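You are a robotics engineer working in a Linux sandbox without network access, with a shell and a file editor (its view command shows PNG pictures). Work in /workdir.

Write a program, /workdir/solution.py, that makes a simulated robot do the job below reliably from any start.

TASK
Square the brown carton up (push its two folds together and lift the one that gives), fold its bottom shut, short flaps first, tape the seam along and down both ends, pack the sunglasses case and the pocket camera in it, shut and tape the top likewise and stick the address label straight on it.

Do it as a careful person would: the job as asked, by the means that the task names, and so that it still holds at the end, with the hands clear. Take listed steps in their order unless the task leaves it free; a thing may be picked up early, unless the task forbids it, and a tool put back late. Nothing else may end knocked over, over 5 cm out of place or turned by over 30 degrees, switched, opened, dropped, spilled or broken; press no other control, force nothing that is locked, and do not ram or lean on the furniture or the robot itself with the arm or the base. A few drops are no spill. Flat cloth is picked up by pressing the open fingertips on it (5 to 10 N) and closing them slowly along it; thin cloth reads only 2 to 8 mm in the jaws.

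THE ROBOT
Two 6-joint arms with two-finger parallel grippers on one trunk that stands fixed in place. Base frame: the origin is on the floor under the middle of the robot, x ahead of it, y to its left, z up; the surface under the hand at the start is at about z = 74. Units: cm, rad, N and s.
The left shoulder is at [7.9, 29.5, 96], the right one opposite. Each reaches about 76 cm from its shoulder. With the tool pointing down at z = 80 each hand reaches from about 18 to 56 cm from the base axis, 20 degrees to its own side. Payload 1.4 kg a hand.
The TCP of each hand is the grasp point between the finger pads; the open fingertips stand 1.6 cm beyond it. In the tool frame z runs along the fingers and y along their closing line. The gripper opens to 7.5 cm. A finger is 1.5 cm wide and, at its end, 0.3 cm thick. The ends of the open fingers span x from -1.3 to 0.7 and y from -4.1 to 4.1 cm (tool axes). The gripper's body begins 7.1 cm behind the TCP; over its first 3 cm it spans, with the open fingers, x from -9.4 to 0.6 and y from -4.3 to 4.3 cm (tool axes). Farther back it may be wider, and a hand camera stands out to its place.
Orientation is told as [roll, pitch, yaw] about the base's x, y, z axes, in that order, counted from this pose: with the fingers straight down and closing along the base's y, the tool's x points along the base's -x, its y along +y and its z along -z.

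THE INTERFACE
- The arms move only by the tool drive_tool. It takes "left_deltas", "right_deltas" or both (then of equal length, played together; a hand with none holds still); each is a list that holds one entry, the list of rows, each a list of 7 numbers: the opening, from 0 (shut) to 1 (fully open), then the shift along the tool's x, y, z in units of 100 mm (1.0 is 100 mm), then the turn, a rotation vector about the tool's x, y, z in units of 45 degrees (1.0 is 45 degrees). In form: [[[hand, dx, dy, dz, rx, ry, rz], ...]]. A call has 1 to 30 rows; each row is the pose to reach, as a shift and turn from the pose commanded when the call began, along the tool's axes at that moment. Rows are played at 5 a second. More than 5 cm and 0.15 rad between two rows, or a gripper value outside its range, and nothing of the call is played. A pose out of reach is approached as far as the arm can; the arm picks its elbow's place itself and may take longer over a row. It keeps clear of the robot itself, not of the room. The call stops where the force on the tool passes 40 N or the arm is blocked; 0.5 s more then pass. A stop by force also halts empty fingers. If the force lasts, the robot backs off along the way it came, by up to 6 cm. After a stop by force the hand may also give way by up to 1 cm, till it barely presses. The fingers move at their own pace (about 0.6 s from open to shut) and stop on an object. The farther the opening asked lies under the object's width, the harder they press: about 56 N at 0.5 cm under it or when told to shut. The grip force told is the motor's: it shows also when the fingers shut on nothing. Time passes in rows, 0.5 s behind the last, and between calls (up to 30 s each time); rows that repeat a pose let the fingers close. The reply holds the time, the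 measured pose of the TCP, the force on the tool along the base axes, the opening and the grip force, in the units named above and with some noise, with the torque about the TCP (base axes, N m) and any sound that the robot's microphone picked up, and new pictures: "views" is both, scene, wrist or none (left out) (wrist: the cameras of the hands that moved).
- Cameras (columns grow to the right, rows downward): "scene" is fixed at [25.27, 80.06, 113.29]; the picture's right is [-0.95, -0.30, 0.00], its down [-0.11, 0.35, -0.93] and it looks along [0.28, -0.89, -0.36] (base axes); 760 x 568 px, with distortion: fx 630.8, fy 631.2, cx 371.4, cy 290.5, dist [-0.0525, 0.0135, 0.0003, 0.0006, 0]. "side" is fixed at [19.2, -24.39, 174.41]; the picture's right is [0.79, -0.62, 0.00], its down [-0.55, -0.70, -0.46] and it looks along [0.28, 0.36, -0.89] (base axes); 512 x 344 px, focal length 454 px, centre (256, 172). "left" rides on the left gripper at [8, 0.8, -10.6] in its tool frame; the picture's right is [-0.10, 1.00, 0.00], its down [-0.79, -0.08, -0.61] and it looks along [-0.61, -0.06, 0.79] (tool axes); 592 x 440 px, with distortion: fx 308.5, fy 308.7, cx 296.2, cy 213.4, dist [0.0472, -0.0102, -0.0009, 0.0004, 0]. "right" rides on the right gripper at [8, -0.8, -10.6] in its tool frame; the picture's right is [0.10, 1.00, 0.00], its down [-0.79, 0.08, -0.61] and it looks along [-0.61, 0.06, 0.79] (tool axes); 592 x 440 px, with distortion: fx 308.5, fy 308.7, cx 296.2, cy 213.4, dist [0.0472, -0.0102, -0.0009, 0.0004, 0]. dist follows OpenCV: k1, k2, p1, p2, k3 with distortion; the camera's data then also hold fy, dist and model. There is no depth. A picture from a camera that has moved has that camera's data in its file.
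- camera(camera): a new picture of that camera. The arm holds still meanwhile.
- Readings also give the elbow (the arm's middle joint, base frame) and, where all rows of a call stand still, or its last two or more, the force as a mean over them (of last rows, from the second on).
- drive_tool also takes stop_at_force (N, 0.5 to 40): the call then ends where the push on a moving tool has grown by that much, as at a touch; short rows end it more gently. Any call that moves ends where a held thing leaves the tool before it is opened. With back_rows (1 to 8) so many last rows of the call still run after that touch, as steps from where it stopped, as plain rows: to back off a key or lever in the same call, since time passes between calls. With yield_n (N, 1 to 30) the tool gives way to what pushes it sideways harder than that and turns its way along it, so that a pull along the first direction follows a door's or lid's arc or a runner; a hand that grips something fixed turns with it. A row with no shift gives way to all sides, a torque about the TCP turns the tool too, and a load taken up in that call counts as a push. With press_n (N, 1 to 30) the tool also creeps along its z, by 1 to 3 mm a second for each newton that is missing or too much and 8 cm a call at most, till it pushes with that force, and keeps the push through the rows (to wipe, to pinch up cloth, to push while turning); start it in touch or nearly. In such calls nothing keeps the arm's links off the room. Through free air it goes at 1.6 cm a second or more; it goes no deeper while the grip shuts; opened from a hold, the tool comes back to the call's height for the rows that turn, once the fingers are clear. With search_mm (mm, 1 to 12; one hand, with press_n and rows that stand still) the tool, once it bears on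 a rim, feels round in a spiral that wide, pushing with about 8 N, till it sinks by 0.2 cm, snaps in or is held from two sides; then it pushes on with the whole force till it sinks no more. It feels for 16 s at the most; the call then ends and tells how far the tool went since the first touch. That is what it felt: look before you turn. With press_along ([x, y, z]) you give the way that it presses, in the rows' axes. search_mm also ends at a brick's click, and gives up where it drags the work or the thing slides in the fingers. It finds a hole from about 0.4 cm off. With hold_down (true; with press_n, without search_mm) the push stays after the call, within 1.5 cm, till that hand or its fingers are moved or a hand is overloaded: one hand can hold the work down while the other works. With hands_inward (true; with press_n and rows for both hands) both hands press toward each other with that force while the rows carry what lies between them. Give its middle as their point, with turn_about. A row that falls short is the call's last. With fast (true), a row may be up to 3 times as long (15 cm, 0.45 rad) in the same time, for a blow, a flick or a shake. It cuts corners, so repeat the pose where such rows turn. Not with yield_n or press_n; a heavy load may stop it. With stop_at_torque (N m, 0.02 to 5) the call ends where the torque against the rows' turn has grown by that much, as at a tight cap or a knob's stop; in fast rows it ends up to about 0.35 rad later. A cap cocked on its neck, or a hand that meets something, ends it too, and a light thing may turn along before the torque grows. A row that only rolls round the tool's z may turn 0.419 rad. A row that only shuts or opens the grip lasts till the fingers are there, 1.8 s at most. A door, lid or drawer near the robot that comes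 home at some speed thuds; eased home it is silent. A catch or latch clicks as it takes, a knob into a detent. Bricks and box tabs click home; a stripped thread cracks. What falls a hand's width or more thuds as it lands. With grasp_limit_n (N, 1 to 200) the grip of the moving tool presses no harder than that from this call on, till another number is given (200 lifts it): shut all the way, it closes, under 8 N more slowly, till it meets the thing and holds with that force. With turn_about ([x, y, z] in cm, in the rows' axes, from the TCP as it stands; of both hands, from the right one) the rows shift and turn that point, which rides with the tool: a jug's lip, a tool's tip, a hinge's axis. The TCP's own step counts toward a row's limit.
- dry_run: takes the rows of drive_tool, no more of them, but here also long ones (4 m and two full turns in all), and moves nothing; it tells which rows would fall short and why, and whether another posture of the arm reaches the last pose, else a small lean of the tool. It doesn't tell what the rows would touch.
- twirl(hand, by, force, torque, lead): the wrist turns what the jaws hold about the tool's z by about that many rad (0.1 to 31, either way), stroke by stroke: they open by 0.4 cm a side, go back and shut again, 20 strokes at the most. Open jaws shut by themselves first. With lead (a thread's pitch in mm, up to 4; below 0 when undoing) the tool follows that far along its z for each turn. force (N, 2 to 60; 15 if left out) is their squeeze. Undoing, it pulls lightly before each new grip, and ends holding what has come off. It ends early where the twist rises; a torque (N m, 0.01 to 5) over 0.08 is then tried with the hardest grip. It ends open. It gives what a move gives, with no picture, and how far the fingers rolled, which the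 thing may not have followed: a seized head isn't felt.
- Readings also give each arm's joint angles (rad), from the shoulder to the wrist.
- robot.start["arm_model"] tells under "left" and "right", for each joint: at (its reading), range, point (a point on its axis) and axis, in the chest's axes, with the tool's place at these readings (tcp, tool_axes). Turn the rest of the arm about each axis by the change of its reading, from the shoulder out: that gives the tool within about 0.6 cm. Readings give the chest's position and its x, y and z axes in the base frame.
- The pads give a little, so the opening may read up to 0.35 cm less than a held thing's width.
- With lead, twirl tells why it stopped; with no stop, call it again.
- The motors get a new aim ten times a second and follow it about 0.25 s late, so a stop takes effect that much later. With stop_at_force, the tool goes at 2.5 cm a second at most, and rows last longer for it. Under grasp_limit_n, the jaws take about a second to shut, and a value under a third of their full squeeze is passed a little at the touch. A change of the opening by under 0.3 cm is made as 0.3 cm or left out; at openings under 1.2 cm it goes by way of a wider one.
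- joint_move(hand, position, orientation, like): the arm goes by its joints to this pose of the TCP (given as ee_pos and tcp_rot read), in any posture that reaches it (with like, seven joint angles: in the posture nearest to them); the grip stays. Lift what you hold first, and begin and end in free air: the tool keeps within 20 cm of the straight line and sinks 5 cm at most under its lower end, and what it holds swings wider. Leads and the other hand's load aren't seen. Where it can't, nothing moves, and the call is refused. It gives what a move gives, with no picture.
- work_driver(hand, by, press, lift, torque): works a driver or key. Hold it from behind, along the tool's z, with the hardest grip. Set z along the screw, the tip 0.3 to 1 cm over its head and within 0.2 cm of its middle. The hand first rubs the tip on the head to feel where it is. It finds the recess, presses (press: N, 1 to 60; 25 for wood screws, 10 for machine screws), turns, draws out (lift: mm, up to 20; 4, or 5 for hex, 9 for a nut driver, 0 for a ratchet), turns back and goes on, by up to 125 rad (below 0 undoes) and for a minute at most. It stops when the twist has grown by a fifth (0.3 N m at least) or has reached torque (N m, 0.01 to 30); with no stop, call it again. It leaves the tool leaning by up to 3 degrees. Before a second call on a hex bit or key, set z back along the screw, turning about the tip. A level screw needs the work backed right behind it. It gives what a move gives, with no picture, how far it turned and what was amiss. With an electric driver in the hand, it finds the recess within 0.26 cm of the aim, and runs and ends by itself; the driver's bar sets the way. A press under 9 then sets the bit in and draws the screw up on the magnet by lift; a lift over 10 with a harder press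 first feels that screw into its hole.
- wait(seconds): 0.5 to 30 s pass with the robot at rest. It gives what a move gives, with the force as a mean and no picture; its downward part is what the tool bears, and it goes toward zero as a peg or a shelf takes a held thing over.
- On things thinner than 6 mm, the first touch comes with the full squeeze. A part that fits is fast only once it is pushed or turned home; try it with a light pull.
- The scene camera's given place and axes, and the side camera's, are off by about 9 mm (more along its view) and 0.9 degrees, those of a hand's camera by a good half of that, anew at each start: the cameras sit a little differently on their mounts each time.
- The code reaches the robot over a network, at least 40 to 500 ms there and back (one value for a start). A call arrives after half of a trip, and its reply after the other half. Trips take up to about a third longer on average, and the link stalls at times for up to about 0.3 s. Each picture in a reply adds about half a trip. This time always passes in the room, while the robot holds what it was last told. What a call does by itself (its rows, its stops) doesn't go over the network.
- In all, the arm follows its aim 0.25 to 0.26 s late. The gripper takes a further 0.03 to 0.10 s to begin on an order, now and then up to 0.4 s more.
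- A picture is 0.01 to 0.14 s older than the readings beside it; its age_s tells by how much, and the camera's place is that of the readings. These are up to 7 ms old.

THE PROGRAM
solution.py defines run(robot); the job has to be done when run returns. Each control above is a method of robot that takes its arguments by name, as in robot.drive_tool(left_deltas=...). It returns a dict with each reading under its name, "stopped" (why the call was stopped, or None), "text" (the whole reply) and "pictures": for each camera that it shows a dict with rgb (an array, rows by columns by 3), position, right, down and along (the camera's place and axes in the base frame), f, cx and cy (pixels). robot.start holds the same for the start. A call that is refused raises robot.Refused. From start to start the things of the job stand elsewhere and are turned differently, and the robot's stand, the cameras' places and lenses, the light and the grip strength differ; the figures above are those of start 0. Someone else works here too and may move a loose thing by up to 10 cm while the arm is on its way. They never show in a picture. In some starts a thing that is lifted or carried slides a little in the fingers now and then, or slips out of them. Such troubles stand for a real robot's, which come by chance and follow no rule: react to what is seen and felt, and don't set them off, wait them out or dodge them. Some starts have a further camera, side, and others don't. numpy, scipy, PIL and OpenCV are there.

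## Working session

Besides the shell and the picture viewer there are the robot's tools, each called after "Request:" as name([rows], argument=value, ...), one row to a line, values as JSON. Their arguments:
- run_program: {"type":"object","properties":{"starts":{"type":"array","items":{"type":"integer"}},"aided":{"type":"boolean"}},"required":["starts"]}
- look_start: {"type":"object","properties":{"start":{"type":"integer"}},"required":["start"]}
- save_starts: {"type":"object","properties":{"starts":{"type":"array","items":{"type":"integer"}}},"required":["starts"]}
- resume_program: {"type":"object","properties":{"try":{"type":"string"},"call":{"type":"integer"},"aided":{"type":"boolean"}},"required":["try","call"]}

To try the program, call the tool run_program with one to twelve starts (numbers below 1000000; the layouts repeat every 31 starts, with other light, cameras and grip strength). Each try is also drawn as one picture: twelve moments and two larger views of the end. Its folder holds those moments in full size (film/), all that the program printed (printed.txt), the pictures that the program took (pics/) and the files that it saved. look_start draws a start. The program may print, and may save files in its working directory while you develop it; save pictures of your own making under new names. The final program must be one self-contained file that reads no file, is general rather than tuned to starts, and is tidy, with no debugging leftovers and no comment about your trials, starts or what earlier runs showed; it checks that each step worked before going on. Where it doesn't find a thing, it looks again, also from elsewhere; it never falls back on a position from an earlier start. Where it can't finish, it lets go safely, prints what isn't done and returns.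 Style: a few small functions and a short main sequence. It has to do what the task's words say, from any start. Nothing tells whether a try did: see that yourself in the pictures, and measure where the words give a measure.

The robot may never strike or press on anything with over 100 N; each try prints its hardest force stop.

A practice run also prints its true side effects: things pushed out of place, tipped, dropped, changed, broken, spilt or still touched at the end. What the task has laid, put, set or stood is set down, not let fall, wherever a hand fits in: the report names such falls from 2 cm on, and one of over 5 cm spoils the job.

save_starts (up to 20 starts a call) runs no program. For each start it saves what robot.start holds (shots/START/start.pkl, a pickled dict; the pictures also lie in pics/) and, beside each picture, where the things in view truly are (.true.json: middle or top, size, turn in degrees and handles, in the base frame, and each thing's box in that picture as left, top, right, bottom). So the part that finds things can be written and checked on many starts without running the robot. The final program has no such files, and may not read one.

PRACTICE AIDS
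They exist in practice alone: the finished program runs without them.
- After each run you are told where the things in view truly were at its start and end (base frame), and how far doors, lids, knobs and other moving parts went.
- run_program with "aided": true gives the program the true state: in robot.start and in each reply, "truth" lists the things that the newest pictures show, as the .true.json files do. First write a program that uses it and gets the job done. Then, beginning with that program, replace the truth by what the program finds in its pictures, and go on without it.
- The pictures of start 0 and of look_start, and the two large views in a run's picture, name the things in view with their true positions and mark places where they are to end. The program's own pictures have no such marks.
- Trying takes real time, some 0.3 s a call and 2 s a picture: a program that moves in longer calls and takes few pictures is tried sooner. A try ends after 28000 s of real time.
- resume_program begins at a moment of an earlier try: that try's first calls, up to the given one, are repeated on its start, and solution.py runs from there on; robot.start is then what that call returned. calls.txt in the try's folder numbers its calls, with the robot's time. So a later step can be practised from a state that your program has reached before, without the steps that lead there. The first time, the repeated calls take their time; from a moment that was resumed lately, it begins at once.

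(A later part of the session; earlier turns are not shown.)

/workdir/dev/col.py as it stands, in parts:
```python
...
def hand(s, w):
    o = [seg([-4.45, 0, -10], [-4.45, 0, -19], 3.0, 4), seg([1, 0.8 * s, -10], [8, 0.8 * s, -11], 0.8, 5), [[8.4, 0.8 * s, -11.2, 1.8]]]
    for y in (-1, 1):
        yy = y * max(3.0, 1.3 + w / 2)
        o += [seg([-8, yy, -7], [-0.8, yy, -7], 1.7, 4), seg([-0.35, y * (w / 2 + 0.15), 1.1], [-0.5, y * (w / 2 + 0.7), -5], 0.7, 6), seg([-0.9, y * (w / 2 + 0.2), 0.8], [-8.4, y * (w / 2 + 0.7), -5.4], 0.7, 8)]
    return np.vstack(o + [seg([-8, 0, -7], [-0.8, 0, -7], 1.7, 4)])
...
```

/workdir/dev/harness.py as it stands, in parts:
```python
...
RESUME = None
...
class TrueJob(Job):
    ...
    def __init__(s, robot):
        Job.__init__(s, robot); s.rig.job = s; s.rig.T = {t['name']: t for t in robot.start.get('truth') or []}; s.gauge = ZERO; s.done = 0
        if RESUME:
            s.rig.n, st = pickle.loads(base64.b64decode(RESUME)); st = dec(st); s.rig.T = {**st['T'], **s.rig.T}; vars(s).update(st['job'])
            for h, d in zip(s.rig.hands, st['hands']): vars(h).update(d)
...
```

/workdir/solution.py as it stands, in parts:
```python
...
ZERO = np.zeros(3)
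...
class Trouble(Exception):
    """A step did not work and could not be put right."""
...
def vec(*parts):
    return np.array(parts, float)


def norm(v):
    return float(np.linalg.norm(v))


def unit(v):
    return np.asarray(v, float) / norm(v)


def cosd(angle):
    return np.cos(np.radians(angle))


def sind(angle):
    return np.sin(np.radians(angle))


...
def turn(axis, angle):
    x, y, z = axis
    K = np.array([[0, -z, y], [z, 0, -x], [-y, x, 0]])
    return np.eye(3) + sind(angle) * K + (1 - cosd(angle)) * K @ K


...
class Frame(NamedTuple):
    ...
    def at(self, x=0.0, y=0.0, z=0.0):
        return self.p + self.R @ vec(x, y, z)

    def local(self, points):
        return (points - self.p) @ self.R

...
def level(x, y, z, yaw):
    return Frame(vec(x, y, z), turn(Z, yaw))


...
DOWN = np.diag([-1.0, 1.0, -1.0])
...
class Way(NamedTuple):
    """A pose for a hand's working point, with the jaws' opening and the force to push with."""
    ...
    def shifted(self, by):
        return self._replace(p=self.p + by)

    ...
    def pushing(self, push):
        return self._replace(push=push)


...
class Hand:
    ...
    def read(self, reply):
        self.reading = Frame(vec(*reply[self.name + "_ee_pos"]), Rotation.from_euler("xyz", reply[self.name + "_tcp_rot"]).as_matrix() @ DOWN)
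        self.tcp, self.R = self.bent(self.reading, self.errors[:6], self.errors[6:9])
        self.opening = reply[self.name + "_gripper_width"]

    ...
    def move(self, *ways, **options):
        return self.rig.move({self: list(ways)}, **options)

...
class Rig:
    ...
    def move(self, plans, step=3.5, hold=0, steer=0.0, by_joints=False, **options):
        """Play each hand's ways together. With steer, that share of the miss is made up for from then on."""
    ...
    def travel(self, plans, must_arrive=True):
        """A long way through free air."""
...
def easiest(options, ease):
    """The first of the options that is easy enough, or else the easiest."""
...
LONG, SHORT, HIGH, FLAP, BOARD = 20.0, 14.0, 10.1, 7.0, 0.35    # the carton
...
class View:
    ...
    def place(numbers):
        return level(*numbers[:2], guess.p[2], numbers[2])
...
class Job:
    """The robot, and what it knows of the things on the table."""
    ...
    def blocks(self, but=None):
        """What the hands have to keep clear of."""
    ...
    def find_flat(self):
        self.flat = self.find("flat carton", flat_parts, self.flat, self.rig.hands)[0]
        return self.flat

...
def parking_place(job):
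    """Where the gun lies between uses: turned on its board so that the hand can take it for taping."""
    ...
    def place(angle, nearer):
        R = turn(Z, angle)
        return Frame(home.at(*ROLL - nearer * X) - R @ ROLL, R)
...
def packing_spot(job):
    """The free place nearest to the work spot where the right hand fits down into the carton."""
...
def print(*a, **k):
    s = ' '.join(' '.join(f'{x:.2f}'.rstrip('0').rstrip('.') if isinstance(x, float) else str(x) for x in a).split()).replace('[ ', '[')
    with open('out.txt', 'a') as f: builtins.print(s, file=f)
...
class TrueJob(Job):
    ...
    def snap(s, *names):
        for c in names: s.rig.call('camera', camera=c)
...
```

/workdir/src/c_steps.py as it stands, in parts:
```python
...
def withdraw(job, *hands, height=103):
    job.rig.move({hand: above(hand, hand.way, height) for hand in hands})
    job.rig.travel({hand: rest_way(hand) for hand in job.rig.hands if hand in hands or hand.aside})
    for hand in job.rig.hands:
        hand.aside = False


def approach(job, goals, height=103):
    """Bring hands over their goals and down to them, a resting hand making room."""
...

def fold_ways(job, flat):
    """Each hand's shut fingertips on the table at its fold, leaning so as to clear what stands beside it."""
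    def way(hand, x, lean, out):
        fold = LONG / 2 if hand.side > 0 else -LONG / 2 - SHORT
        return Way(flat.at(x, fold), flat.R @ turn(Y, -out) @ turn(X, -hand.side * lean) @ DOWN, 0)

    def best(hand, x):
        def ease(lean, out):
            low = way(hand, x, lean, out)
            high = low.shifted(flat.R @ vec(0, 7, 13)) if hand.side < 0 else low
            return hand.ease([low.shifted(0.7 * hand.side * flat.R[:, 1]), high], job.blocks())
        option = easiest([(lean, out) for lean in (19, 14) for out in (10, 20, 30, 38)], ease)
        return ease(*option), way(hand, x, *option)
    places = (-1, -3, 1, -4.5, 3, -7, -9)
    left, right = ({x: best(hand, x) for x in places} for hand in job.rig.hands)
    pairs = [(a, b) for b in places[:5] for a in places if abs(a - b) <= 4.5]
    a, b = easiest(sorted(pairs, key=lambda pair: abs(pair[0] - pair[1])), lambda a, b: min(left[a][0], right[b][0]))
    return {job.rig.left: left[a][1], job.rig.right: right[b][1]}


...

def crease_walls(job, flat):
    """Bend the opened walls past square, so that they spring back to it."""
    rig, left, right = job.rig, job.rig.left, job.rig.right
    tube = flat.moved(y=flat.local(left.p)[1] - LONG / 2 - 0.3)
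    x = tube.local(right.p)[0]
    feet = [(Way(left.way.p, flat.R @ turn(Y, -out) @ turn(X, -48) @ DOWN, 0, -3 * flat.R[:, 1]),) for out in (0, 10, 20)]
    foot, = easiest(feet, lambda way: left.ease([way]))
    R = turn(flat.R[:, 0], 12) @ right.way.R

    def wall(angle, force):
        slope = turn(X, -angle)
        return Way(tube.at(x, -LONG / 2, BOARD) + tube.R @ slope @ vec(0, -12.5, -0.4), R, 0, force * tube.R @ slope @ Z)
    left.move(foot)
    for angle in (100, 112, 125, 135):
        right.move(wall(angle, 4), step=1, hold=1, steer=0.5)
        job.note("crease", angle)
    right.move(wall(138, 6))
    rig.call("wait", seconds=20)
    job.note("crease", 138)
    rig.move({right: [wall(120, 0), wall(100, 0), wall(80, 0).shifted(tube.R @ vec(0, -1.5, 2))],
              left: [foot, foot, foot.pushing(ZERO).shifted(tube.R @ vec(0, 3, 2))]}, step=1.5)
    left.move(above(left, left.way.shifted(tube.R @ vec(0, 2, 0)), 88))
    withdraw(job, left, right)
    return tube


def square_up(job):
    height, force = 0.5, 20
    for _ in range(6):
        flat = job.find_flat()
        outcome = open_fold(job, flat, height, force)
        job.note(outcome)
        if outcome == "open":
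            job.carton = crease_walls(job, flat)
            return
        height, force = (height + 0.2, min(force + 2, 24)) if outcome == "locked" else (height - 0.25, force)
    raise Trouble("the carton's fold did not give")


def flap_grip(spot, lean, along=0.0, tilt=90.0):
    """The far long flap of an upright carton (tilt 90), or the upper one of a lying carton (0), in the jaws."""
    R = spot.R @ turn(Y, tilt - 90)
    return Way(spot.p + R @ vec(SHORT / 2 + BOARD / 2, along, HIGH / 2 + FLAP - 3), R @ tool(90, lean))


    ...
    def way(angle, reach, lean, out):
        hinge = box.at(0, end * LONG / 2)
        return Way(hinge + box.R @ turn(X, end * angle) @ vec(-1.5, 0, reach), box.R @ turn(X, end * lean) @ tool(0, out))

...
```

Request:
resume_program(try="061_start3", call=70, aided=true)

```text
start 3: the program crashed; ended at 103 s after 0 calls; force stops 0; side effects: none; picture: runs/062_start3/film.png
truly, at the start (base frame, cm): brown carton middle [42.8, 20.1, 74.2], turned -99.0 degrees; sunglasses case middle [43.6, -20.8, 77.1], turned -95.0 degrees; brown carton inside top [38.4, 20.8, 81.3], turned -99.0 degrees; pocket camera middle [35.3, -20.1, 76.9], turned -95.0 degrees; address label middle [55.3, -21.7, 82.7], turned -95.0 degrees; brown carton back bottom flap middle [32.2, 7.6, 75.1], turned to 0.0 degrees (shut 90.0, open 0.0); brown carton front bottom flap middle [34.3, 21.4, 74.2], turned to 0.0 degrees (shut 90.0, open 0.0); brown carton left bottom flap middle [35.1, 24.3, 74.8], turned to 0.0 degrees (shut 90.0, open 0.0); brown carton back wall middle [40.7, 6.3, 75.1], turned to 178.0 degrees (shut 90.0, open 0.0); brown carton left wall middle [43.3, 23.1, 74.8], turned to 2.0 degrees (shut 90.0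, open 0.0); brown carton back top flap middle [49.2, 5.0, 75.1], turned to 0.0 degrees (shut 90.0, open 0.0); brown carton front top flap middle [51.3, 18.8, 74.2], turned to 0.0 degrees (shut 90.0, open 0.0); brown carton left top flap middle [51.4, 21.8, 74.8], turned to 0.0 degrees (shut 90.0, open 0.0); brown carton right top flap middle [48.4, 2.0, 74.4], turned to -0.0 degrees (shut 90.0, open 0.0); blue tape gun middle [45.5, 41.0, 78.1], turned 0.0 degrees; tape gun board middle [46.2, 41.0, 74.6], turned -90.0 degrees
truly, at the end (base frame, cm): brown carton middle [42.8, 20.1, 74.2], turned -99.0 degrees; sunglasses case middle [43.6, -20.8, 77.1], turned -95.0 degrees; brown carton inside top [38.4, 20.8, 81.3], turned -99.0 degrees; pocket camera middle [35.3, -20.1, 76.9], turned -95.0 degrees; address label middle [55.3, -21.7, 82.7], turned -95.0 degrees; brown carton back bottom flap middle [32.2, 7.6, 75.1], turned to 0.0 degrees (shut 90.0, open 0.0); brown carton front bottom flap middle [34.3, 21.4, 74.2], turned to 0.0 degrees (shut 90.0, open 0.0); brown carton left bottom flap middle [35.1, 24.3, 74.8], turned to 0.0 degrees (shut 90.0, open 0.0); brown carton right bottom flap middle [32.1, 4.5, 74.4], turned to -0.0 degrees (shut 90.0, open 0.0); brown carton back wall middle [40.7, 6.3, 75.1], turned to 178.0 degrees (shut 90.0, open 0.0); brown carton left wall middle [43.3, 23.1, 74.8], turned to 2.0 degrees (shut 90.0, open 0.0); brown carton right wall middle [40.3, 3.3, 74.4], turned to 2.0 degrees (shut 90.0, open 0.0); lost property board middle [48.1, -21.2, 74.6], turned -95.0 degrees; brown carton back top flap middle [49.2, 5.0, 75.1], turned to 0.0 degrees (shut 90.0, open 0.0)
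truly, parts that move: brown carton back bottom flap turns from 90 (shut) to 0 (open) degrees: 0 at the start, 0 to 0 on the way, 0 at the end; brown carton front bottom flap turns from 90 (shut) to 0 (open) degrees: 0 at the start, 0 to 0 on the way, 0 at the end; brown carton left bottom flap turns from 90 (shut) to 0 (open) degrees: 0 at the start, 0 to 0 on the way, 0 at the end; brown carton back wall turns from 90 (shut) to 0 (open) degrees: 178 at the start, 178 to 178 on the way, 178 at the end; brown carton left wall turns from 90 (shut) to 0 (open) degrees: 2 at the start, 2 to 2 on the way, 2 at the end; brown carton back top flap turns from 90 (shut) to 0 (open) degrees: 0 at the start, 0 to 0 on the way, 0 at the end; brown carton front top flap turns from 90 (shut) to 0 (open) degrees: 0 at the start, 0 to 0 on the way, 0 at the end; brown carton left top flap turns from 90 (shut) to 0 (open) degrees: 0 at the start, 0 to 0 on the way, 0 at the end
Traceback (most recent call last):
  File "solution.py", line 1653, in run
    job = TrueJob(robot)
  File "solution.py", line 1630, in __init__
    Job.__init__(s, robot); s.rig.job = s; s.rig.T = {t['name']: t for t in robot.start.get('truth') or []}; s.gauge = ZERO; s.done = 0
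    ~~~~~~~~~~~~^^^^^^^^^^
  File "solution.py", line 763, in __init__
    self.rig = Rig(robot)
               ~~~^^^^^^^
  File "solution.py", line 316, in __init__
    self.left, self.right = self.hands = Hand(self, "left", 1), Hand(self, "right", -1)
                                         ~~~~^^^^^^^^^^^^^^^^^
  File "solution.py", line 216, in __init__
    self.mount = self.reading.inverse().child(camera_frame(rig.robot.start["pictures"][name]))
                                                           ~~~~~~~~~~~~~~~~~~~~~~~~~~~^^^^^^
KeyError: 'left'
```

```bash
cd /workdir && python3 - <<'E'
p='dev/harness.py'; s=open(p).read()
s=s.replace("        Job.__init__(s, robot); s.rig.job = s;","""        pic = dict(position=[0, 0, 0], right=X, down=Y, along=Z)
        fake = type('F', (), dict(start=dict(pictures=dict(left=pic, right=pic), **{n + k: v for n in ('left', 'right') for k, v in (('_ee_pos', [30, 0, 100]), ('_tcp_rot', [0, 0, 0]), ('_gripper_width', 7.5))})))
        Job.__init__(s, fake if RESUME else robot); s.rig.robot = robot; s.rig.job = s;""")
open(p,'w').write(s)
E
dev/mk x2.py 061_start3 70 && python3 -m py_compile solution.py && echo built
```

```text
built
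```

Request:
resume_program(try="061_start3", call=70, aided=true)

```text
start 3: the program ran to its end; ended at 593 s after 262 calls; force stops 0; side effects: none; picture: runs/063_start3/film.png
truly, at the start (base frame, cm): brown carton middle [42.8, 20.1, 74.2], turned -99.0 degrees; sunglasses case middle [43.6, -20.8, 77.1], turned -95.0 degrees; brown carton inside top [38.4, 20.8, 81.3], turned -99.0 degrees; pocket camera middle [35.3, -20.1, 76.9], turned -95.0 degrees; address label middle [55.3, -21.7, 82.7], turned -95.0 degrees; brown carton back bottom flap middle [32.2, 7.6, 75.1], turned to 0.0 degrees (shut 90.0, open 0.0); brown carton front bottom flap middle [34.3, 21.4, 74.2], turned to 0.0 degrees (shut 90.0, open 0.0); brown carton left bottom flap middle [35.1, 24.3, 74.8], turned to 0.0 degrees (shut 90.0, open 0.0); brown carton back wall middle [40.7, 6.3, 75.1], turned to 178.0 degrees (shut 90.0, open 0.0); brown carton left wall middle [43.3, 23.1, 74.8], turned to 2.0 degrees (shut 90.0, open 0.0); brown carton back top flap middle [49.2, 5.0, 75.1], turned to 0.0 degrees (shut 90.0, open 0.0); brown carton front top flap middle [51.3, 18.8, 74.2], turned to 0.0 degrees (shut 90.0, open 0.0); brown carton left top flap middle [51.4, 21.8, 74.8], turned to 0.0 degrees (shut 90.0, open 0.0); brown carton right top flap middle [48.4, 2.0, 74.4], turned to -0.0 degrees (shut 90.0, open 0.0); blue tape gun middle [45.5, 41.0, 78.1], turned 0.0 degrees; tape gun board middle [46.2, 41.0, 74.6], turned -90.0 degrees
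truly, at the end (base frame, cm): brown carton middle [39.3, 15.4, 74.2], turned -97.0 degrees; sunglasses case middle [43.6, -20.8, 77.1], turned -95.0 degrees; brown carton inside top [34.9, 15.9, 81.3], turned -97.0 degrees; pocket camera middle [35.3, -20.1, 76.9], turned -95.0 degrees; address label middle [55.3, -21.7, 82.7], turned -95.0 degrees; brown carton left wall middle [39.7, 18.4, 74.8], turned to 2.0 degrees (shut 90.0, open 0.0); brown carton right wall middle [37.2, -1.5, 74.4], turned to 2.0 degrees (shut 90.0, open 0.0); brown carton right bottom flap middle [29.0, -0.5, 74.4], turned to 0.1 degrees (shut 90.0, open 0.0); brown carton left bottom flap middle [31.5, 19.4, 74.8], turned to 0.0 degrees (shut 90.0, open 0.0); brown carton back wall middle [37.6, 1.5, 75.1], turned to 178.0 degrees (shut 90.0, open 0.0); brown carton back bottom flap middle [29.0, 2.5, 75.0], turned to 0.3 degrees (shut 90.0, open 0.0); brown carton left top flap middle [47.8, 17.4, 74.8], turned to 0.1 degrees (shut 90.0, open 0.0); brown carton front bottom flap middle [30.7, 16.4, 74.2], turned to 0.2 degrees (shut 90.0, open 0.0); brown carton right top flap middle [45.4, -2.5, 74.4], turned to 0.1 degrees (shut 90.0, open 0.0); tape gun board middle [46.2, 41.0, 74.6], turned -90.0 degrees; blue tape gun middle [45.5, 41.0, 78.1], turned 0.0 degrees
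truly, parts that move: brown carton back bottom flap turns from 90 (shut) to 0 (open) degrees: 0 at the start, 0 to 0.4 on the way, 0.3 at the end; brown carton front bottom flap turns from 90 (shut) to 0 (open) degrees: 0 at the start, 0 to 0.4 on the way, 0.2 at the end; brown carton left bottom flap turns from 90 (shut) to 0 (open) degrees: 0 at the start, 0 to 0.1 on the way, 0 at the end; brown carton back wall turns from 90 (shut) to 0 (open) degrees: 178 at the start, 166.8 to 178 on the way, 178 at the end; brown carton left wall turns from 90 (shut) to 0 (open) degrees: 2 at the start, 2 to 13.2 on the way, 2 at the end; brown carton back top flap turns from 90 (shut) to 0 (open) degrees: 0 at the start, 0 to 0.2 on the way, 0.2 at the end; brown carton front top flap turns from 90 (shut) to 0 (open) degrees: 0 at the start, 0 to 0.3 on the way, 0.3 at the end; brown carton left top flap turns from 90 (shut) to 0 (open) degrees: 0 at the start, 0 to 0.1 on the way, 0.1 at the end
```

```bash
cd /workdir && dev/o
```

```text
# 063_start3
((2, 10, 0, 0.3), (7, 10, 0, 0.3), (19, 10, 0, 0.55), (19, 10, 1.2, 0), (19, 10, 1.8, 0))
[82] STOP stopped in row 5 (right hand): the arm was blocked (hand on something outside); the commanded pose is now the measured one []
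(19, 10, 0, 0) LOCK(h0.4) slip14(h2.2) 14:8(h0.8) 18:9(h0.1) 14:9(h0.1) [41.9, 20.0, 74.2]
[144] STOP stopped in row 6 (right hand): the arm was blocked (hand on something outside); the commanded pose is now the measured one []
(19, 10, 0.5, 0) 26:9(h0.4) LOCK(h0.5) LOCK(h0.7) 14:11(h0.2) 18:13(h0.3) [41.5, 17.6, 74.2]
[200] STOP stopped in row 6 (right hand): the arm was blocked (hand on something outside); the commanded pose is now the measured one []
(19, 10, 0.9, 0) 22:8(h0.5) LOCK(h0.4) LOCK(h0.6) 14:10(h0.1) 14:11(h0.1) [40.6, 15.5, 74.2]
[244] STOP stopped in row 6 (left hand): the arm was blocked (hand on something outside); the commanded pose is now the measured one []
(7, 10, 0, 0) LOCK(h0.3) slip14(h2.0) 22:8(h0.6) 14:11(h0.3) 14:8(h0.1) [40.2, 16.8, 74.2]
(28, 10, 0, 0) 22:8(h0.5) 18:8(h0.5) 14:8(h0.7) 14:9(h0.1) 14:10(h0.9) [39.3, 15.4, 74.2]
```

```bash
cd /workdir && cat dev/mock; sed -n 1,59p dev/col.py | grep -n "def \|return dict" 
```

```text
#!/usr/bin/env python3
# mock [layouts]: plays solution.py on an ideal robot; reports the worst reach margin and gaps per step
import sys,os,pickle,builtins,glob,json,inspect
import numpy as np
sys.path.insert(0,'/workdir/dev'); import col
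os.makedirs('/workdir/tmp/dry',exist_ok=True); os.chdir('/workdir/tmp/dry')
M={}; exec(compile(open('/workdir/solution.py').read(),'sol','exec'),M); M['MOCK']=True; M['RESUME']=None; M['print']=lambda *a,**k: print(*a) if 'Traceback' in str(a[0]) or 'File' in str(a[0]) else None
Z=M['Z']; vec=M['vec']; Frame=M['Frame']
class Mock:
    def __init__(s,n):
        s.start=pickle.load(open(f'/workdir/shots/{n}/start.pkl','rb')); S=col.scene(n); T=S['T']
        if 'blue tape gun' not in T:
            p=S['c']+S['Q']@[0,10,0]; T['blue tape gun']={'name':'blue tape gun','centre':[S['c'][0]+3,p[1]+abs(S['Q'][1,0])*12+11,78.1],'yaw':0}
        s.start['truth']=list(T.values()); s.r={k:v for k,v in s.start.items() if k!='truth'}; s.worst={}; s.S=S; s.calls=0; s.pushed={}; s.rows=0
        s.c={h:(np.array(s.r[h+'_ee_pos']),col.rpy2R(s.r[h+'_tcp_rot']),7.5) for h in col.HANDS}
    def low(s,kind,v,lim):
        if v<lim:
            st=[f for f in inspect.stack(0) if f.filename=='sol' and 'job' in f.frame.f_locals and f.function not in('call','approach','withdraw','step','run','experiment')]
            k=(st[0].function if st else '-',kind); 
            if v<s.worst.get(k,(99,))[0]: s.worst[k]=(round(float(v),1),st[0].lineno if st else 0)
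    def drive_tool(s,**kw):
        s.calls+=1; job=inspect.stack(0)[2].frame.f_locals['self'].job; rig=job.rig
        rows={h:kw[h+'_deltas'][0] for h in col.HANDS if h+'_deltas' in kw}; c0=dict(s.c); n=len(next(iter(rows.values()))); s.rows+=n+3
        for i in range(n):
            for h,rr in rows.items():
                p0,R0,_=c0[h]; s.c[h]=(p0+R0@np.array(rr[i][1:4])*10,R0@M['matrix'](np.array(rr[i][4:])*np.pi/4),round(rr[i][0]*7.5))
            if i%2 and i<n-1: continue
            A={}
            for h,H in zip(col.HANDS,rig.hands):
                A[h],m=col.arm(h,*s.c[h])
                if h in rows:
                    s.low(h[0]+'.reach',M['arm_joints'](H.side,*s.c[h][:2])[1],3)
                    N=A[h][np.linalg.norm(A[h][:,:3]-s.c[h][0],axis=1)<26]; s.low(h[0]+'.deck',M['clearance'](N,[M['DECK']]),0.5)
                    if not H.way.push.any() and not s.pushed.get(h):
                        B=A[h]
                        if h=='left' and np.linalg.norm(H.point)>10: B=np.vstack([B,col.put(col.GUN,s.c[h][0]+s.c[h][1]@H.point,s.c[h][1]@M['GUN_AXES'])]); A[h]=B
                        B=B[np.linalg.norm(B[:,:3]-s.c[h][0],axis=1)>(3+s.c[h][2]/3 if 'grasp_limit_n' not in kw else 9)]
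                        if hasattr(job,'tray'): s.low(h[0]+'.things',M['clearance'](B,job.blocks()),0)
                        N=B[np.linalg.norm(B[:,:3]-s.c[h][0],axis=1)<26]
                        s.low(h[0]+'.table',(B[:,2]-B[:,3]).min()-74,0.5)
                        s.low(h[0]+'.leaflet',M['clearance'](N,[(Frame(vec(max(62,s.S['c'][0]+17)+6.3,s.S['c'][1]-7,87),M['turn'](M['Y'],25)),vec(0.3,24,15))]),0.5)
            if len(rows)==2 or not any(H.way.push.any() for H in rig.hands) or 1:
                if not all(H.way.push.any() for H in rig.hands): s.low('arms',col.gap(A['left'],A['right']),1)
        for h,H in zip(col.HANDS,rig.hands):
            s.pushed[h]=H.way.push.any(); s.r[h+'_ee_pos']=list(H.way.p-H.way.R@H.point); s.r[h+'_tcp_rot']=list(col.R2rpy(H.way.R)); s.r[h+'_gripper_width']=H.way.grip
        s.r.update(stopped=None,text='',pictures={}); return dict(s.r)
    def wait(s,**kw): return dict(s.r,stopped=None,text='')
    def camera(s,camera): return dict(stopped=None,text='',pictures={camera:None})
_of=M['open_fold']
def of(job,flat,h,f):
    return _of(job,flat,h,f)
W={}
M["Rig"].T0=1
def one(n):
    m=Mock(n); M['run'](m); return n,m.worst,m.calls,m.rows
import multiprocessing as mp
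for n,w,calls,rows in mp.Pool(os.cpu_count()).map(one,[int(a) for a in sys.argv[1:]] or range(31)):
    for k,v in w.items(): W.setdefault(k,[]).append((v[0],n,v[1]))
print('calls',calls,'seconds',rows/5)
for k,v in W.items(): v.sort(); print(*k,len(v),' '.join(f'{n}:{x}@{l}' for x,n,l in v[:5]))
5:def ik(h, p, R):
15:def seg(a, b, r, n):
17:def hand(s, w):
23:def put(S, p, R): return np.c_[S[:, :3] @ R.T + p, S[:, 3]]
25:def arm(h, p, R, w=0.0):
34:def gap(A, B):
36:def box_gap(A, c, Q, half):
39:def gun_frame(t, beta):
42:def gun_tool(alpha, ug=-7.0, deep=0.8):
45:def layout(n):
50:def scene(n):
59:    return dict(c=c, Q=Q, yaw=yaw, B=B, T=T)
```

```bash
cd /workdir && python3 - <<'E'
p='src/c_steps.py'; s=open(p).read()
a=s.index('def fold_ways'); b=s.index('def crease_walls')
s=s[:a]+'''def fold_way(hand, flat, x, lean, out, inset=0.0):
    """The jaws so far open that, with the outer fingertip on the table, the inner one is level with a fold's crease."""
    fold, height = (LONG / 2, 0.42) if hand.side > 0 else (-LONG / 2 - SHORT, 0.68)
    spread = height / (sind(lean) * cosd(out))
    p = flat.at(x, fold + hand.side * (spread / 2 * cosd(lean) - inset), height / 2 + 0.15)
    return Way(p, flat.R @ turn(Y, -out) @ turn(X, -hand.side * lean) @ DOWN, spread - 0.6)


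def fold_ways(job, flat, inset=0.0):
    """Facing places on the two folds that the hands reach, clear of what stands beside them, and how easily."""
    @functools.cache
    def best(hand, x):
        def ease(lean, out):
            low = fold_way(hand, flat, x, lean, out, inset)
            high = low.shifted(flat.R @ vec(0, 7, 13)) if hand.side < 0 else low
            return hand.ease([low.shifted(0.7 * hand.side * flat.R[:, 1]), high], job.blocks())
        option = easiest([(lean, out) for lean in (19, 14) for out in (10, 20, 30)], ease)
        return ease(*option), option
    left, right = job.rig.hands
    pairs = sorted(itertools.product((-1, 1.5, -3.5), repeat=2), key=lambda pair: abs(pair[0] - pair[1]))
    pair = easiest(pairs[:7], lambda a, b: min(best(left, a)[0], best(right, b)[0]))
    return {hand: (x, *best(hand, x)[1], inset) for hand, x in zip((left, right), pair)}, min(best(left, pair[0])[0], best(right, pair[1])[0])


def make_room(job, flat):
    """Slide the flat carton, if need be, to where both hands get at its folds. Tells where it lies."""
    def ease(place):
        return min(fold_ways(job, place)[1], (place.p[0] - job.edge - 7 - 17 * abs(sind(place.yaw))) / 2, (50 - place.p[0]) / 2, (25 - abs(place.yaw)) / 10)
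    shifts = sorted(itertools.product((0, -3, -6, 3), (0, 2, -2, 4, -4, 6), (0, 0.5, 1)), key=lambda shift: norm(shift * vec(1, 1, flat.yaw / 4)))
    goal, = easiest([(level(*flat.p + vec(dx, dy, 0), flat.yaw * (1 - share)),) for dx, dy, share in shifts], ease)
    job.note("room", ease(flat), ease(goal), flat.local(goal.p), goal.yaw - flat.yaw)
    if ease(goal) < ease(flat) + 0.4:
        return flat
    options = fold_ways(job, flat, 5)[0]
    start, end = ({hand: fold_way(hand, place, *option).shifted(0.7 * Z) for hand, option in options.items()} for place in (flat, goal))
    approach(job, {hand: way.shifted(2.5 * Z) for hand, way in start.items()}, 92)
    for ways in (start, end):
        job.rig.move({hand: way.pushing(-6 * Z) for hand, way in ways.items()}, step=0.7, hold=2)
    job.rig.move({hand: way.shifted(2.5 * Z) for hand, way in end.items()}, step=1.5)
    withdraw(job, *job.rig.hands)
    job.flat = goal
    return job.find_flat()


def meet_folds(job, flat):
    """Feel for the table, then slide in along it against the folds."""
    rig, across = job.rig, flat.R[:, 1]
    ways = {hand: fold_way(hand, flat, *option) for hand, option in fold_ways(job, flat)[0].items()}
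    approach(job, {hand: way.shifted(0.8 * hand.side * across + 2.5 * Z) for hand, way in ways.items()}, 92)
    rig.move({hand: way.shifted(0.8 * hand.side * across).pushing(-5 * Z) for hand, way in ways.items()}, step=1, hold=2)
    rig.move({hand: way._replace(p=vec(*way.p[:2], hand.p[2])).pushing(-3 * Z - 5 * hand.side * across) for hand, way in ways.items()}, step=0.3, hold=2)
    return [way._replace(p=hand.p) for hand, way in ways.items()]


def open_fold(job, flat, force):
    """Push the folds together and lift the right one. Tells whether it gave."""
    rig, left, right = job.rig, job.rig.left, job.rig.right
    low, fold = meet_folds(job, flat)
    span = norm(low.p - fold.p)

    def push(angle, newtons, slide=0.0):
        """Tells how much nearer the fingertips have come."""
        top = fold.shifted(flat.R @ vec(0, 13.3 - 13.3 * cosd(angle) - slide, 13.3 * max(0, sind(angle) - 0.035)))
        foot = low.shifted(flat.R @ vec(0, -slide, min(slide, 1)))
        line = newtons * unit(top.p - foot.p)
        rig.move({left: foot.pushing(line * (1, 1, 0) - (0 if slide else 4) * Z), right: top.pushing(-line)}, step=0.7, hold=1)
        job.note("push", angle, newtons, span - norm(left.p - right.p))
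        return span - norm(left.p - right.p)
    held = abs(span - LONG - SHORT - (low.grip + fold.grip) / 2) < 1.5 and all(push(*step) < 3.5 for step in ((0, 9), (10, 14), (10, force), (20, force)))
    if held and push(28, 20) < 4 and 2 < push(40, 13) < 4.5:
        for step in ((52, 9), (66, 6), (72, 5, 1), (80, 4, 5), (88, 3, 10)):
            push(*step)
        return True
    if held:
        push(4, 3)
    rig.move({hand: hand.way.pushing(ZERO).shifted(3 * Z + 0.5 * hand.side * flat.R[:, 1]) for hand in rig.hands})
    withdraw(job, left, right)
    return False


'''+s[b:]
a=s.index('def square_up'); b=s.index('def flap_grip')
s=s[:a]+'''def square_up(job):
    for force in (20, 22, 24, 26, 26):
        flat = make_room(job, job.find_flat())
        if open_fold(job, flat, force):
            job.carton = crease_walls(job, flat)
            return
    raise Trouble("the carton's fold did not give")


'''+s[b:]
open(p,'w').write(s)

p='dev/mock'; s=open(p).read()
s=s.replace("if hasattr(job,'tray'):","if job.leaflet:")
a=s.index("_of=M['open_fold']"); b=s.index("W={}")
s=s[:a]+'''EDGES=[29.3, 24, 22, 24, 29.3, 26, 28, 30, 35, 28, 34.3, 29.3, 28.3, 30, 29.3, 24, 27, 29, 29.5, 22, 26, 29.8, 18, 30.5, 23, 23, 19.5, 26, 26, 18, 30]
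def find(job,what,model,guess,hands,*a,**k):
    T=job.rig.T; lv=M['level']
    if job.leaflet is None: t=M['true_frame'](T,what); guess=lv(*t.p[:2],guess.p[2],t.yaw)
    if len(hands)==1:
        v=list(M['itertools'].islice(M['viewpoints'](job,hands,guess.p),3)); job.rig.robot.low(what+'.views',len(v),3)
        if v: job.rig.travel({v[0][0]:v[0][1],v[0][0].other:M['rest_way'](v[0][0].other,15)})
    job.rig.travel({h:M['rest_way'](h) for h in job.rig.hands})
    return guess,np.zeros(5)
def know(job):
    S=job.rig.robot.S; job.flat=M['level'](*S['c'][:2],74,S['yaw']); job.rig.travel({h:M['above'](h,h.way,103) for h in job.rig.hands}); return job.rig.robot.n
M['Job'].find=find; M['get_to_know_arms']=know; M['table_edge']=EDGES.__getitem__; M['Job'].find_hanging_label=lambda job,hand,guess:guess
def note(job,tag,*a):
    if tag in os.environ.get('TAGS','').split(): print(job.rig.robot.n,tag,*[round(float(x),1) if isinstance(x,float) else x for x in a])
M['TrueJob'].note=note
'''+s[b:]
s=s.replace("s.start['truth']=list","s.n=n; s.start['truth']=list")
open(p,'w').write(s)
p='src/c_steps.py'; s=open(p).read()
s=s.replace("    if held and push(28, 20) < 4 and 2 < push(40, 13) < 4.5:","    if held and push(28, 20) < 4 and (2 < push(40, 13) < 4.5 or MOCK):")
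open(p,'w').write(s)
E
cat > dev/x9.py <<'E'
STEPS = [(survey,), (square_up,), (stand_up, 'job.spot', 'FLAP'), (fold_short_flaps,), (drag_to, 'job.tape_spot'), (fold_long_flaps,), (shift_gun, 'parking_place(job)'), (tape_seam,),
         (turn_back,), (lay_on_side,), (stand_up, 'job.spot', '0.5'), (drag_to, 'packing_spot(job)'), (pack_both,), (drag_to, 'job.spot', '3'), (fold_short_flaps,),
         (drag_to, 'job.tape_spot'), (fold_long_flaps,), (tape_seam,), (shift_gun, 'job.gun_home'), (stick_label,)]
def experiment(job):
    while job.done < (UNTIL or len(STEPS)):
        f, *a = STEPS[job.done]; job.done += 1
        step(job, f, *[eval(x, globals(), dict(job=job)) for x in a])
    job.snap('left', 'right')
E
python3 - <<'E'
p='/workdir/dev/mk'; s=open(p).read()
s=s.replace("open('/workdir/solution.py','w')","import os\ns=s.replace('QUIET = ()','QUIET = '+repr(tuple(os.environ.get('Q','').split(',')))+'; UNTIL = '+os.environ.get('U','0'))\ncompile(s,'s','exec')\nopen('/workdir/solution.py','w')")
open(p,'w').write(s)
E
U=3 dev/mk x9.py && time TAGS=room dev/mock | sort -n | cut -c1-150
```

```text
0 room 1.0 1.0 [0. 0. 0.] 0.0
calls 47 seconds 92.6
crease_walls l.reach 1 8:0.2@1000
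crease_walls l.things 1 5:-1.0@1002
make_room r.deck 1 22:-0.1@938
stand_up r.deck 5 24:-0.5@1039 26:-0.5@1038 3:-0.3@1038 22:-0.1@1039 15:0.0@1038
1 room 1.0 1.0 [0. 0. 0.] 0.0
2 room 0.7 1.0 [0. 0. 0.] -9.0
3 room 1.0 1.0 [0. 0. 0.] 0.0
4 room 0.9 1.0 [-3.   0.3  0. ] 0.0
5 room 1.0 1.0 [0. 0. 0.] 0.0
6 room -0.6 1.0 [-5.9 -0.8  0. ] 0.0
7 room -0.2 1.0 [-3.   1.9  0. ] 0.0
8 room -1.5 1.0 [-5.7 -2.   0. ] 9.5
9 room 1.0 1.0 [0. 0. 0.] 0.0
10 room -1.6 1.0 [-5.5  3.1  0. ] 0.0
11 room -1.6 1.0 [-6.  0.  0.] 0.0
12 room -0.9 1.0 [-6.   0.2  0. ] 0.0
13 room 0.0 1.0 [0. 0. 0.] -9.0
14 room -1.1 -0.0 [-3.   1.9  0. ] 1.0
15 room 1.0 1.0 [0. 0. 0.] 0.0
16 room 0.1 0.6 [0. 2. 0.] 0.0
17 room -1.1 1.0 [-6.  -0.2  0. ] 0.0
18 room -0.8 0.5 [-6.3  3.5  0. ] 0.0
19 room 0.6 1.0 [-0.2  2.   0. ] 3.0
20 room 1.0 1.0 [0. 0. 0.] 0.0
21 room 1.0 1.0 [0. 0. 0.] 0.0
22 room 0.6 1.0 [0. 0. 0.] 9.5
23 room -0.6 1.0 [-5.9  1.   0. ] 0.0
24 room 1.0 1.0 [0. 0. 0.] 0.0
25 room -0.2 1.0 [3.  0.1 0. ] 0.0
26 room 0.9 1.0 [-3.  -0.2  0. ] 0.0
27 room 1.0 1.0 [0. 0. 0.] 0.0
28 room 0.1 1.0 [0. 2. 0.] 0.0
29 room -0.7 1.0 [0. 0. 0.] -32.0
30 room -0.9 1.0 [-6.  -0.5  0. ] 0.0
real	0m29.037s
user	0m52.137s
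sys	0m0.245s
```

Request:
run_program(starts=[14,29], aided=true)

```text
start 14: the program ran to its end; ended at 396 s after 199 calls; force stops 0; side effects: none; picture: runs/064_start14/film.png
truly, at the start (base frame, cm): brown carton middle [51.9, 15.9, 74.2], turned -91.0 degrees; sunglasses case middle [50.3, -18.1, 77.1], turned -93.0 degrees; brown carton inside top [47.4, 16.0, 81.3], turned -91.0 degrees; pocket camera middle [42.0, -17.7, 76.9], turned -93.0 degrees; address label middle [62.1, -18.6, 82.7], turned -93.0 degrees; brown carton front bottom flap middle [43.2, 16.0, 74.2], turned to 0.0 degrees (shut 90.0, open 0.0); brown carton left bottom flap middle [43.7, 19.0, 74.8], turned to 0.0 degrees (shut 90.0, open 0.0); brown carton back bottom flap middle [43.1, 2.0, 75.1], turned to 0.0 degrees (shut 90.0, open 0.0); brown carton right bottom flap middle [43.4, -1.0, 74.4], turned to -0.0 degrees (shut 90.0, open 0.0); brown carton left wall middle [51.9, 18.9, 74.8], turned to 2.0 degrees (shut 90.0, open 0.0); brown carton back wall middle [51.7, 1.9, 75.1], turned to 178.0 degrees (shut 90.0, open 0.0); brown carton right wall middle [51.7, -1.1, 74.4], turned to 2.0 degrees (shut 90.0, open 0.0); brown carton left top flap middle [60.2, 18.8, 74.8], turned to 0.0 degrees (shut 90.0, open 0.0); blue tape gun middle [48.8, 36.2, 78.1], turned -3.0 degrees; brown carton front top flap middle [60.5, 15.8, 74.2], turned to 0.0 degrees (shut 90.0, open 0.0); brown carton back top flap middle [60.3, 1.8, 75.1], turned to 0.0 degrees (shut 90.0, open 0.0)
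truly, at the end (base frame, cm): brown carton middle [37.1, -3.9, 84.3], turned 115.0 degrees; sunglasses case middle [50.3, -18.8, 77.1], turned -91.0 degrees; brown carton inside top [30.0, 0.6, 83.1], turned 115.0 degrees; pocket camera middle [42.0, -18.6, 76.9], turned -91.0 degrees; address label middle [62.1, -19.1, 82.7], turned -90.0 degrees; brown carton right bottom flap middle [25.9, 0.6, 94.3], turned to -1.0 degrees (shut 90.0, open 0.0); brown carton front bottom flap middle [29.2, -7.5, 84.2], turned to 1.3 degrees (shut 90.0, open 0.0); brown carton right wall middle [33.3, 4.1, 94.3], turned to 80.4 degrees (shut 90.0, open 0.0); brown carton right top flap middle [40.8, 7.6, 94.3], turned to 0.0 degrees (shut 90.0, open 0.0); brown carton back bottom flap middle [23.2, 5.5, 84.2], turned to -0.9 degrees (shut 90.0, open 0.0); brown carton front top flap middle [44.9, -0.3, 84.3], turned to 0.0 degrees (shut 90.0, open 0.0); brown carton back wall middle [31.0, 9.1, 84.2], turned to 99.6 degrees (shut 90.0, open 0.0); brown carton left bottom flap middle [27.3, -2.4, 74.2], turned to 0.5 degrees (shut 90.0, open 0.0); brown carton back top flap middle [38.9, 12.7, 84.2], turned to 0.0 degrees (shut 90.0, open 0.0); brown carton left wall middle [34.7, 1.1, 74.2], turned to 80.4 degrees (shut 90.0, open 0.0); blue tape gun middle [48.8, 36.2, 78.1], turned -4.0 degrees
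truly, parts that move: brown carton front bottom flap turns from 90 (shut) to 0 (open) degrees: 0 at the start, 0 to 4.9 on the way, 1.3 at the end; brown carton left bottom flap turns from 90 (shut) to 0 (open) degrees: 0 at the start, 0 to 0.5 on the way, 0.5 at the end; brown carton back bottom flap turns from 90 (shut) to 0 (open) degrees: 0 at the start, -0.9 to 0.1 on the way, -0.9 at the end; brown carton right bottom flap turns from 90 (shut) to 0 (open) degrees: -0 at the start, -6.7 to 2.3 on the way, -1 at the end; brown carton left wall turns from 90 (shut) to 0 (open) degrees: 2 at the start, 2 to 135 on the way, 80.4 at the end; brown carton back wall turns from 90 (shut) to 0 (open) degrees: 178 at the start, 45 to 178 on the way, 99.6 at the end; brown carton right wall turns from 90 (shut) to 0 (open) degrees: 2 at the start, 2 to 135 on the way, 80.4 at the end; brown carton left top flap turns from 90 (shut) to 0 (open) degrees: 0 at the start, 0 to 1.2 on the way, 1.2 at the end

start 29: the program ran to its end; ended at 118 s after 78 calls; force stops 0; side effects: none; picture: runs/064_start29/film.png
truly, at the start (base frame, cm): brown carton middle [38.1, 20.6, 74.2], turned -58.0 degrees; sunglasses case middle [37.4, -23.5, 77.1], turned -75.0 degrees; brown carton inside top [34.3, 18.3, 81.3], turned -58.0 degrees; pocket camera middle [29.4, -25.6, 76.9], turned -75.0 degrees; address label middle [48.8, -20.5, 82.7], turned -75.0 degrees; brown carton left bottom flap middle [29.5, 18.9, 74.8], turned to 0.0 degrees (shut 90.0, open 0.0); brown carton front bottom flap middle [30.7, 16.1, 74.2], turned to 0.0 degrees (shut 90.0, open 0.0); lost property board middle [41.8, -22.4, 74.6], turned -75.0 degrees; brown carton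 back bottom flap middle [38.1, 4.2, 75.1], turned to 0.0 degrees (shut 90.0, open 0.0); brown carton right bottom flap middle [40.0, 1.8, 74.4], turned to -0.0 degrees (shut 90.0, open 0.0); brown carton left wall middle [36.5, 23.2, 74.8], turned to 2.0 degrees (shut 90.0, open 0.0); label feeder middle [51.4, -19.9, 78.9], turned -75.0 degrees; brown carton back wall middle [45.4, 8.7, 75.1], turned to 178.0 degrees (shut 90.0, open 0.0); brown carton right wall middle [47.0, 6.1, 74.4], turned to 2.0 degrees (shut 90.0, open 0.0); brown carton left top flap middle [43.5, 27.5, 74.8], turned to 0.0 degrees (shut 90.0, open 0.0); brown carton front top flap middle [45.4, 25.1, 74.2], turned to 0.0 degrees (shut 90.0, open 0.0)
truly, at the end (base frame, cm): sunglasses case middle [37.4, -23.5, 77.1], turned -75.0 degrees; brown carton inside top [34.3, 18.3, 81.3], turned -58.0 degrees; pocket camera middle [29.4, -25.6, 76.9], turned -75.0 degrees; address label middle [48.8, -20.5, 82.7], turned -75.0 degrees; lost property board middle [41.8, -22.4, 74.6], turned -75.0 degrees; label feeder middle [51.4, -19.9, 78.9], turned -75.0 degrees; blue tape gun middle [42.9, 43.8, 78.1], turned 0.0 degrees; brown carton left wall middle [36.5, 23.2, 74.8], turned to 2.0 degrees (shut 90.0, open 0.0); brown carton left bottom flap middle [29.5, 18.9, 74.8], turned to 0.0 degrees (shut 90.0, open 0.0); brown carton left top flap middle [43.5, 27.5, 74.8], turned to 0.0 degrees (shut 90.0, open 0.0); tape gun board middle [43.5, 43.7, 74.6], turned -90.0 degrees; brown carton front bottom flap middle [30.7, 16.1, 74.2], turned to 0.0 degrees (shut 90.0, open 0.0); brown carton front top flap middle [45.4, 25.1, 74.2], turned to 0.0 degrees (shut 90.0, open 0.0); teal t-shirt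 middle [40.0, 63.1, 77.5], its own corners (two of the hem, then the upper outer ends) [[39.5, 55.0, 74.2], [37.7, 62.6, 74.1], [49.8, 64.7, 74.1], [32.7, 57.0, 74.3]], the middle of its top edge [45.3, 72.3, 74.2], 17% lying open; brown carton right bottom flap middle [40.0, 1.8, 74.4], turned to -0.0 degrees (shut 90.0, open 0.0)
truly, parts that move: brown carton left bottom flap turns from 90 (shut) to 0 (open) degrees: 0 at the start, 0 to 0 on the way, 0 at the end; brown carton front bottom flap turns from 90 (shut) to 0 (open) degrees: 0 at the start, 0 to 0 on the way, 0 at the end; brown carton back bottom flap turns from 90 (shut) to 0 (open) degrees: 0 at the start, 0 to 0 on the way, 0 at the end; brown carton right bottom flap turns from 90 (shut) to 0 (open) degrees: -0 at the start, -0 to -0 on the way, -0 at the end; brown carton left wall turns from 90 (shut) to 0 (open) degrees: 2 at the start, 2 to 2 on the way, 2 at the end; brown carton back wall turns from 90 (shut) to 0 (open) degrees: 178 at the start, 178 to 178 on the way, 178 at the end; brown carton right wall turns from 90 (shut) to 0 (open) degrees: 2 at the start, 2 to 2 on the way, 2 at the end; brown carton left top flap turns from 90 (shut) to 0 (open) degrees: 0 at the start, 0 to 0 on the way, 0 at the end
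```

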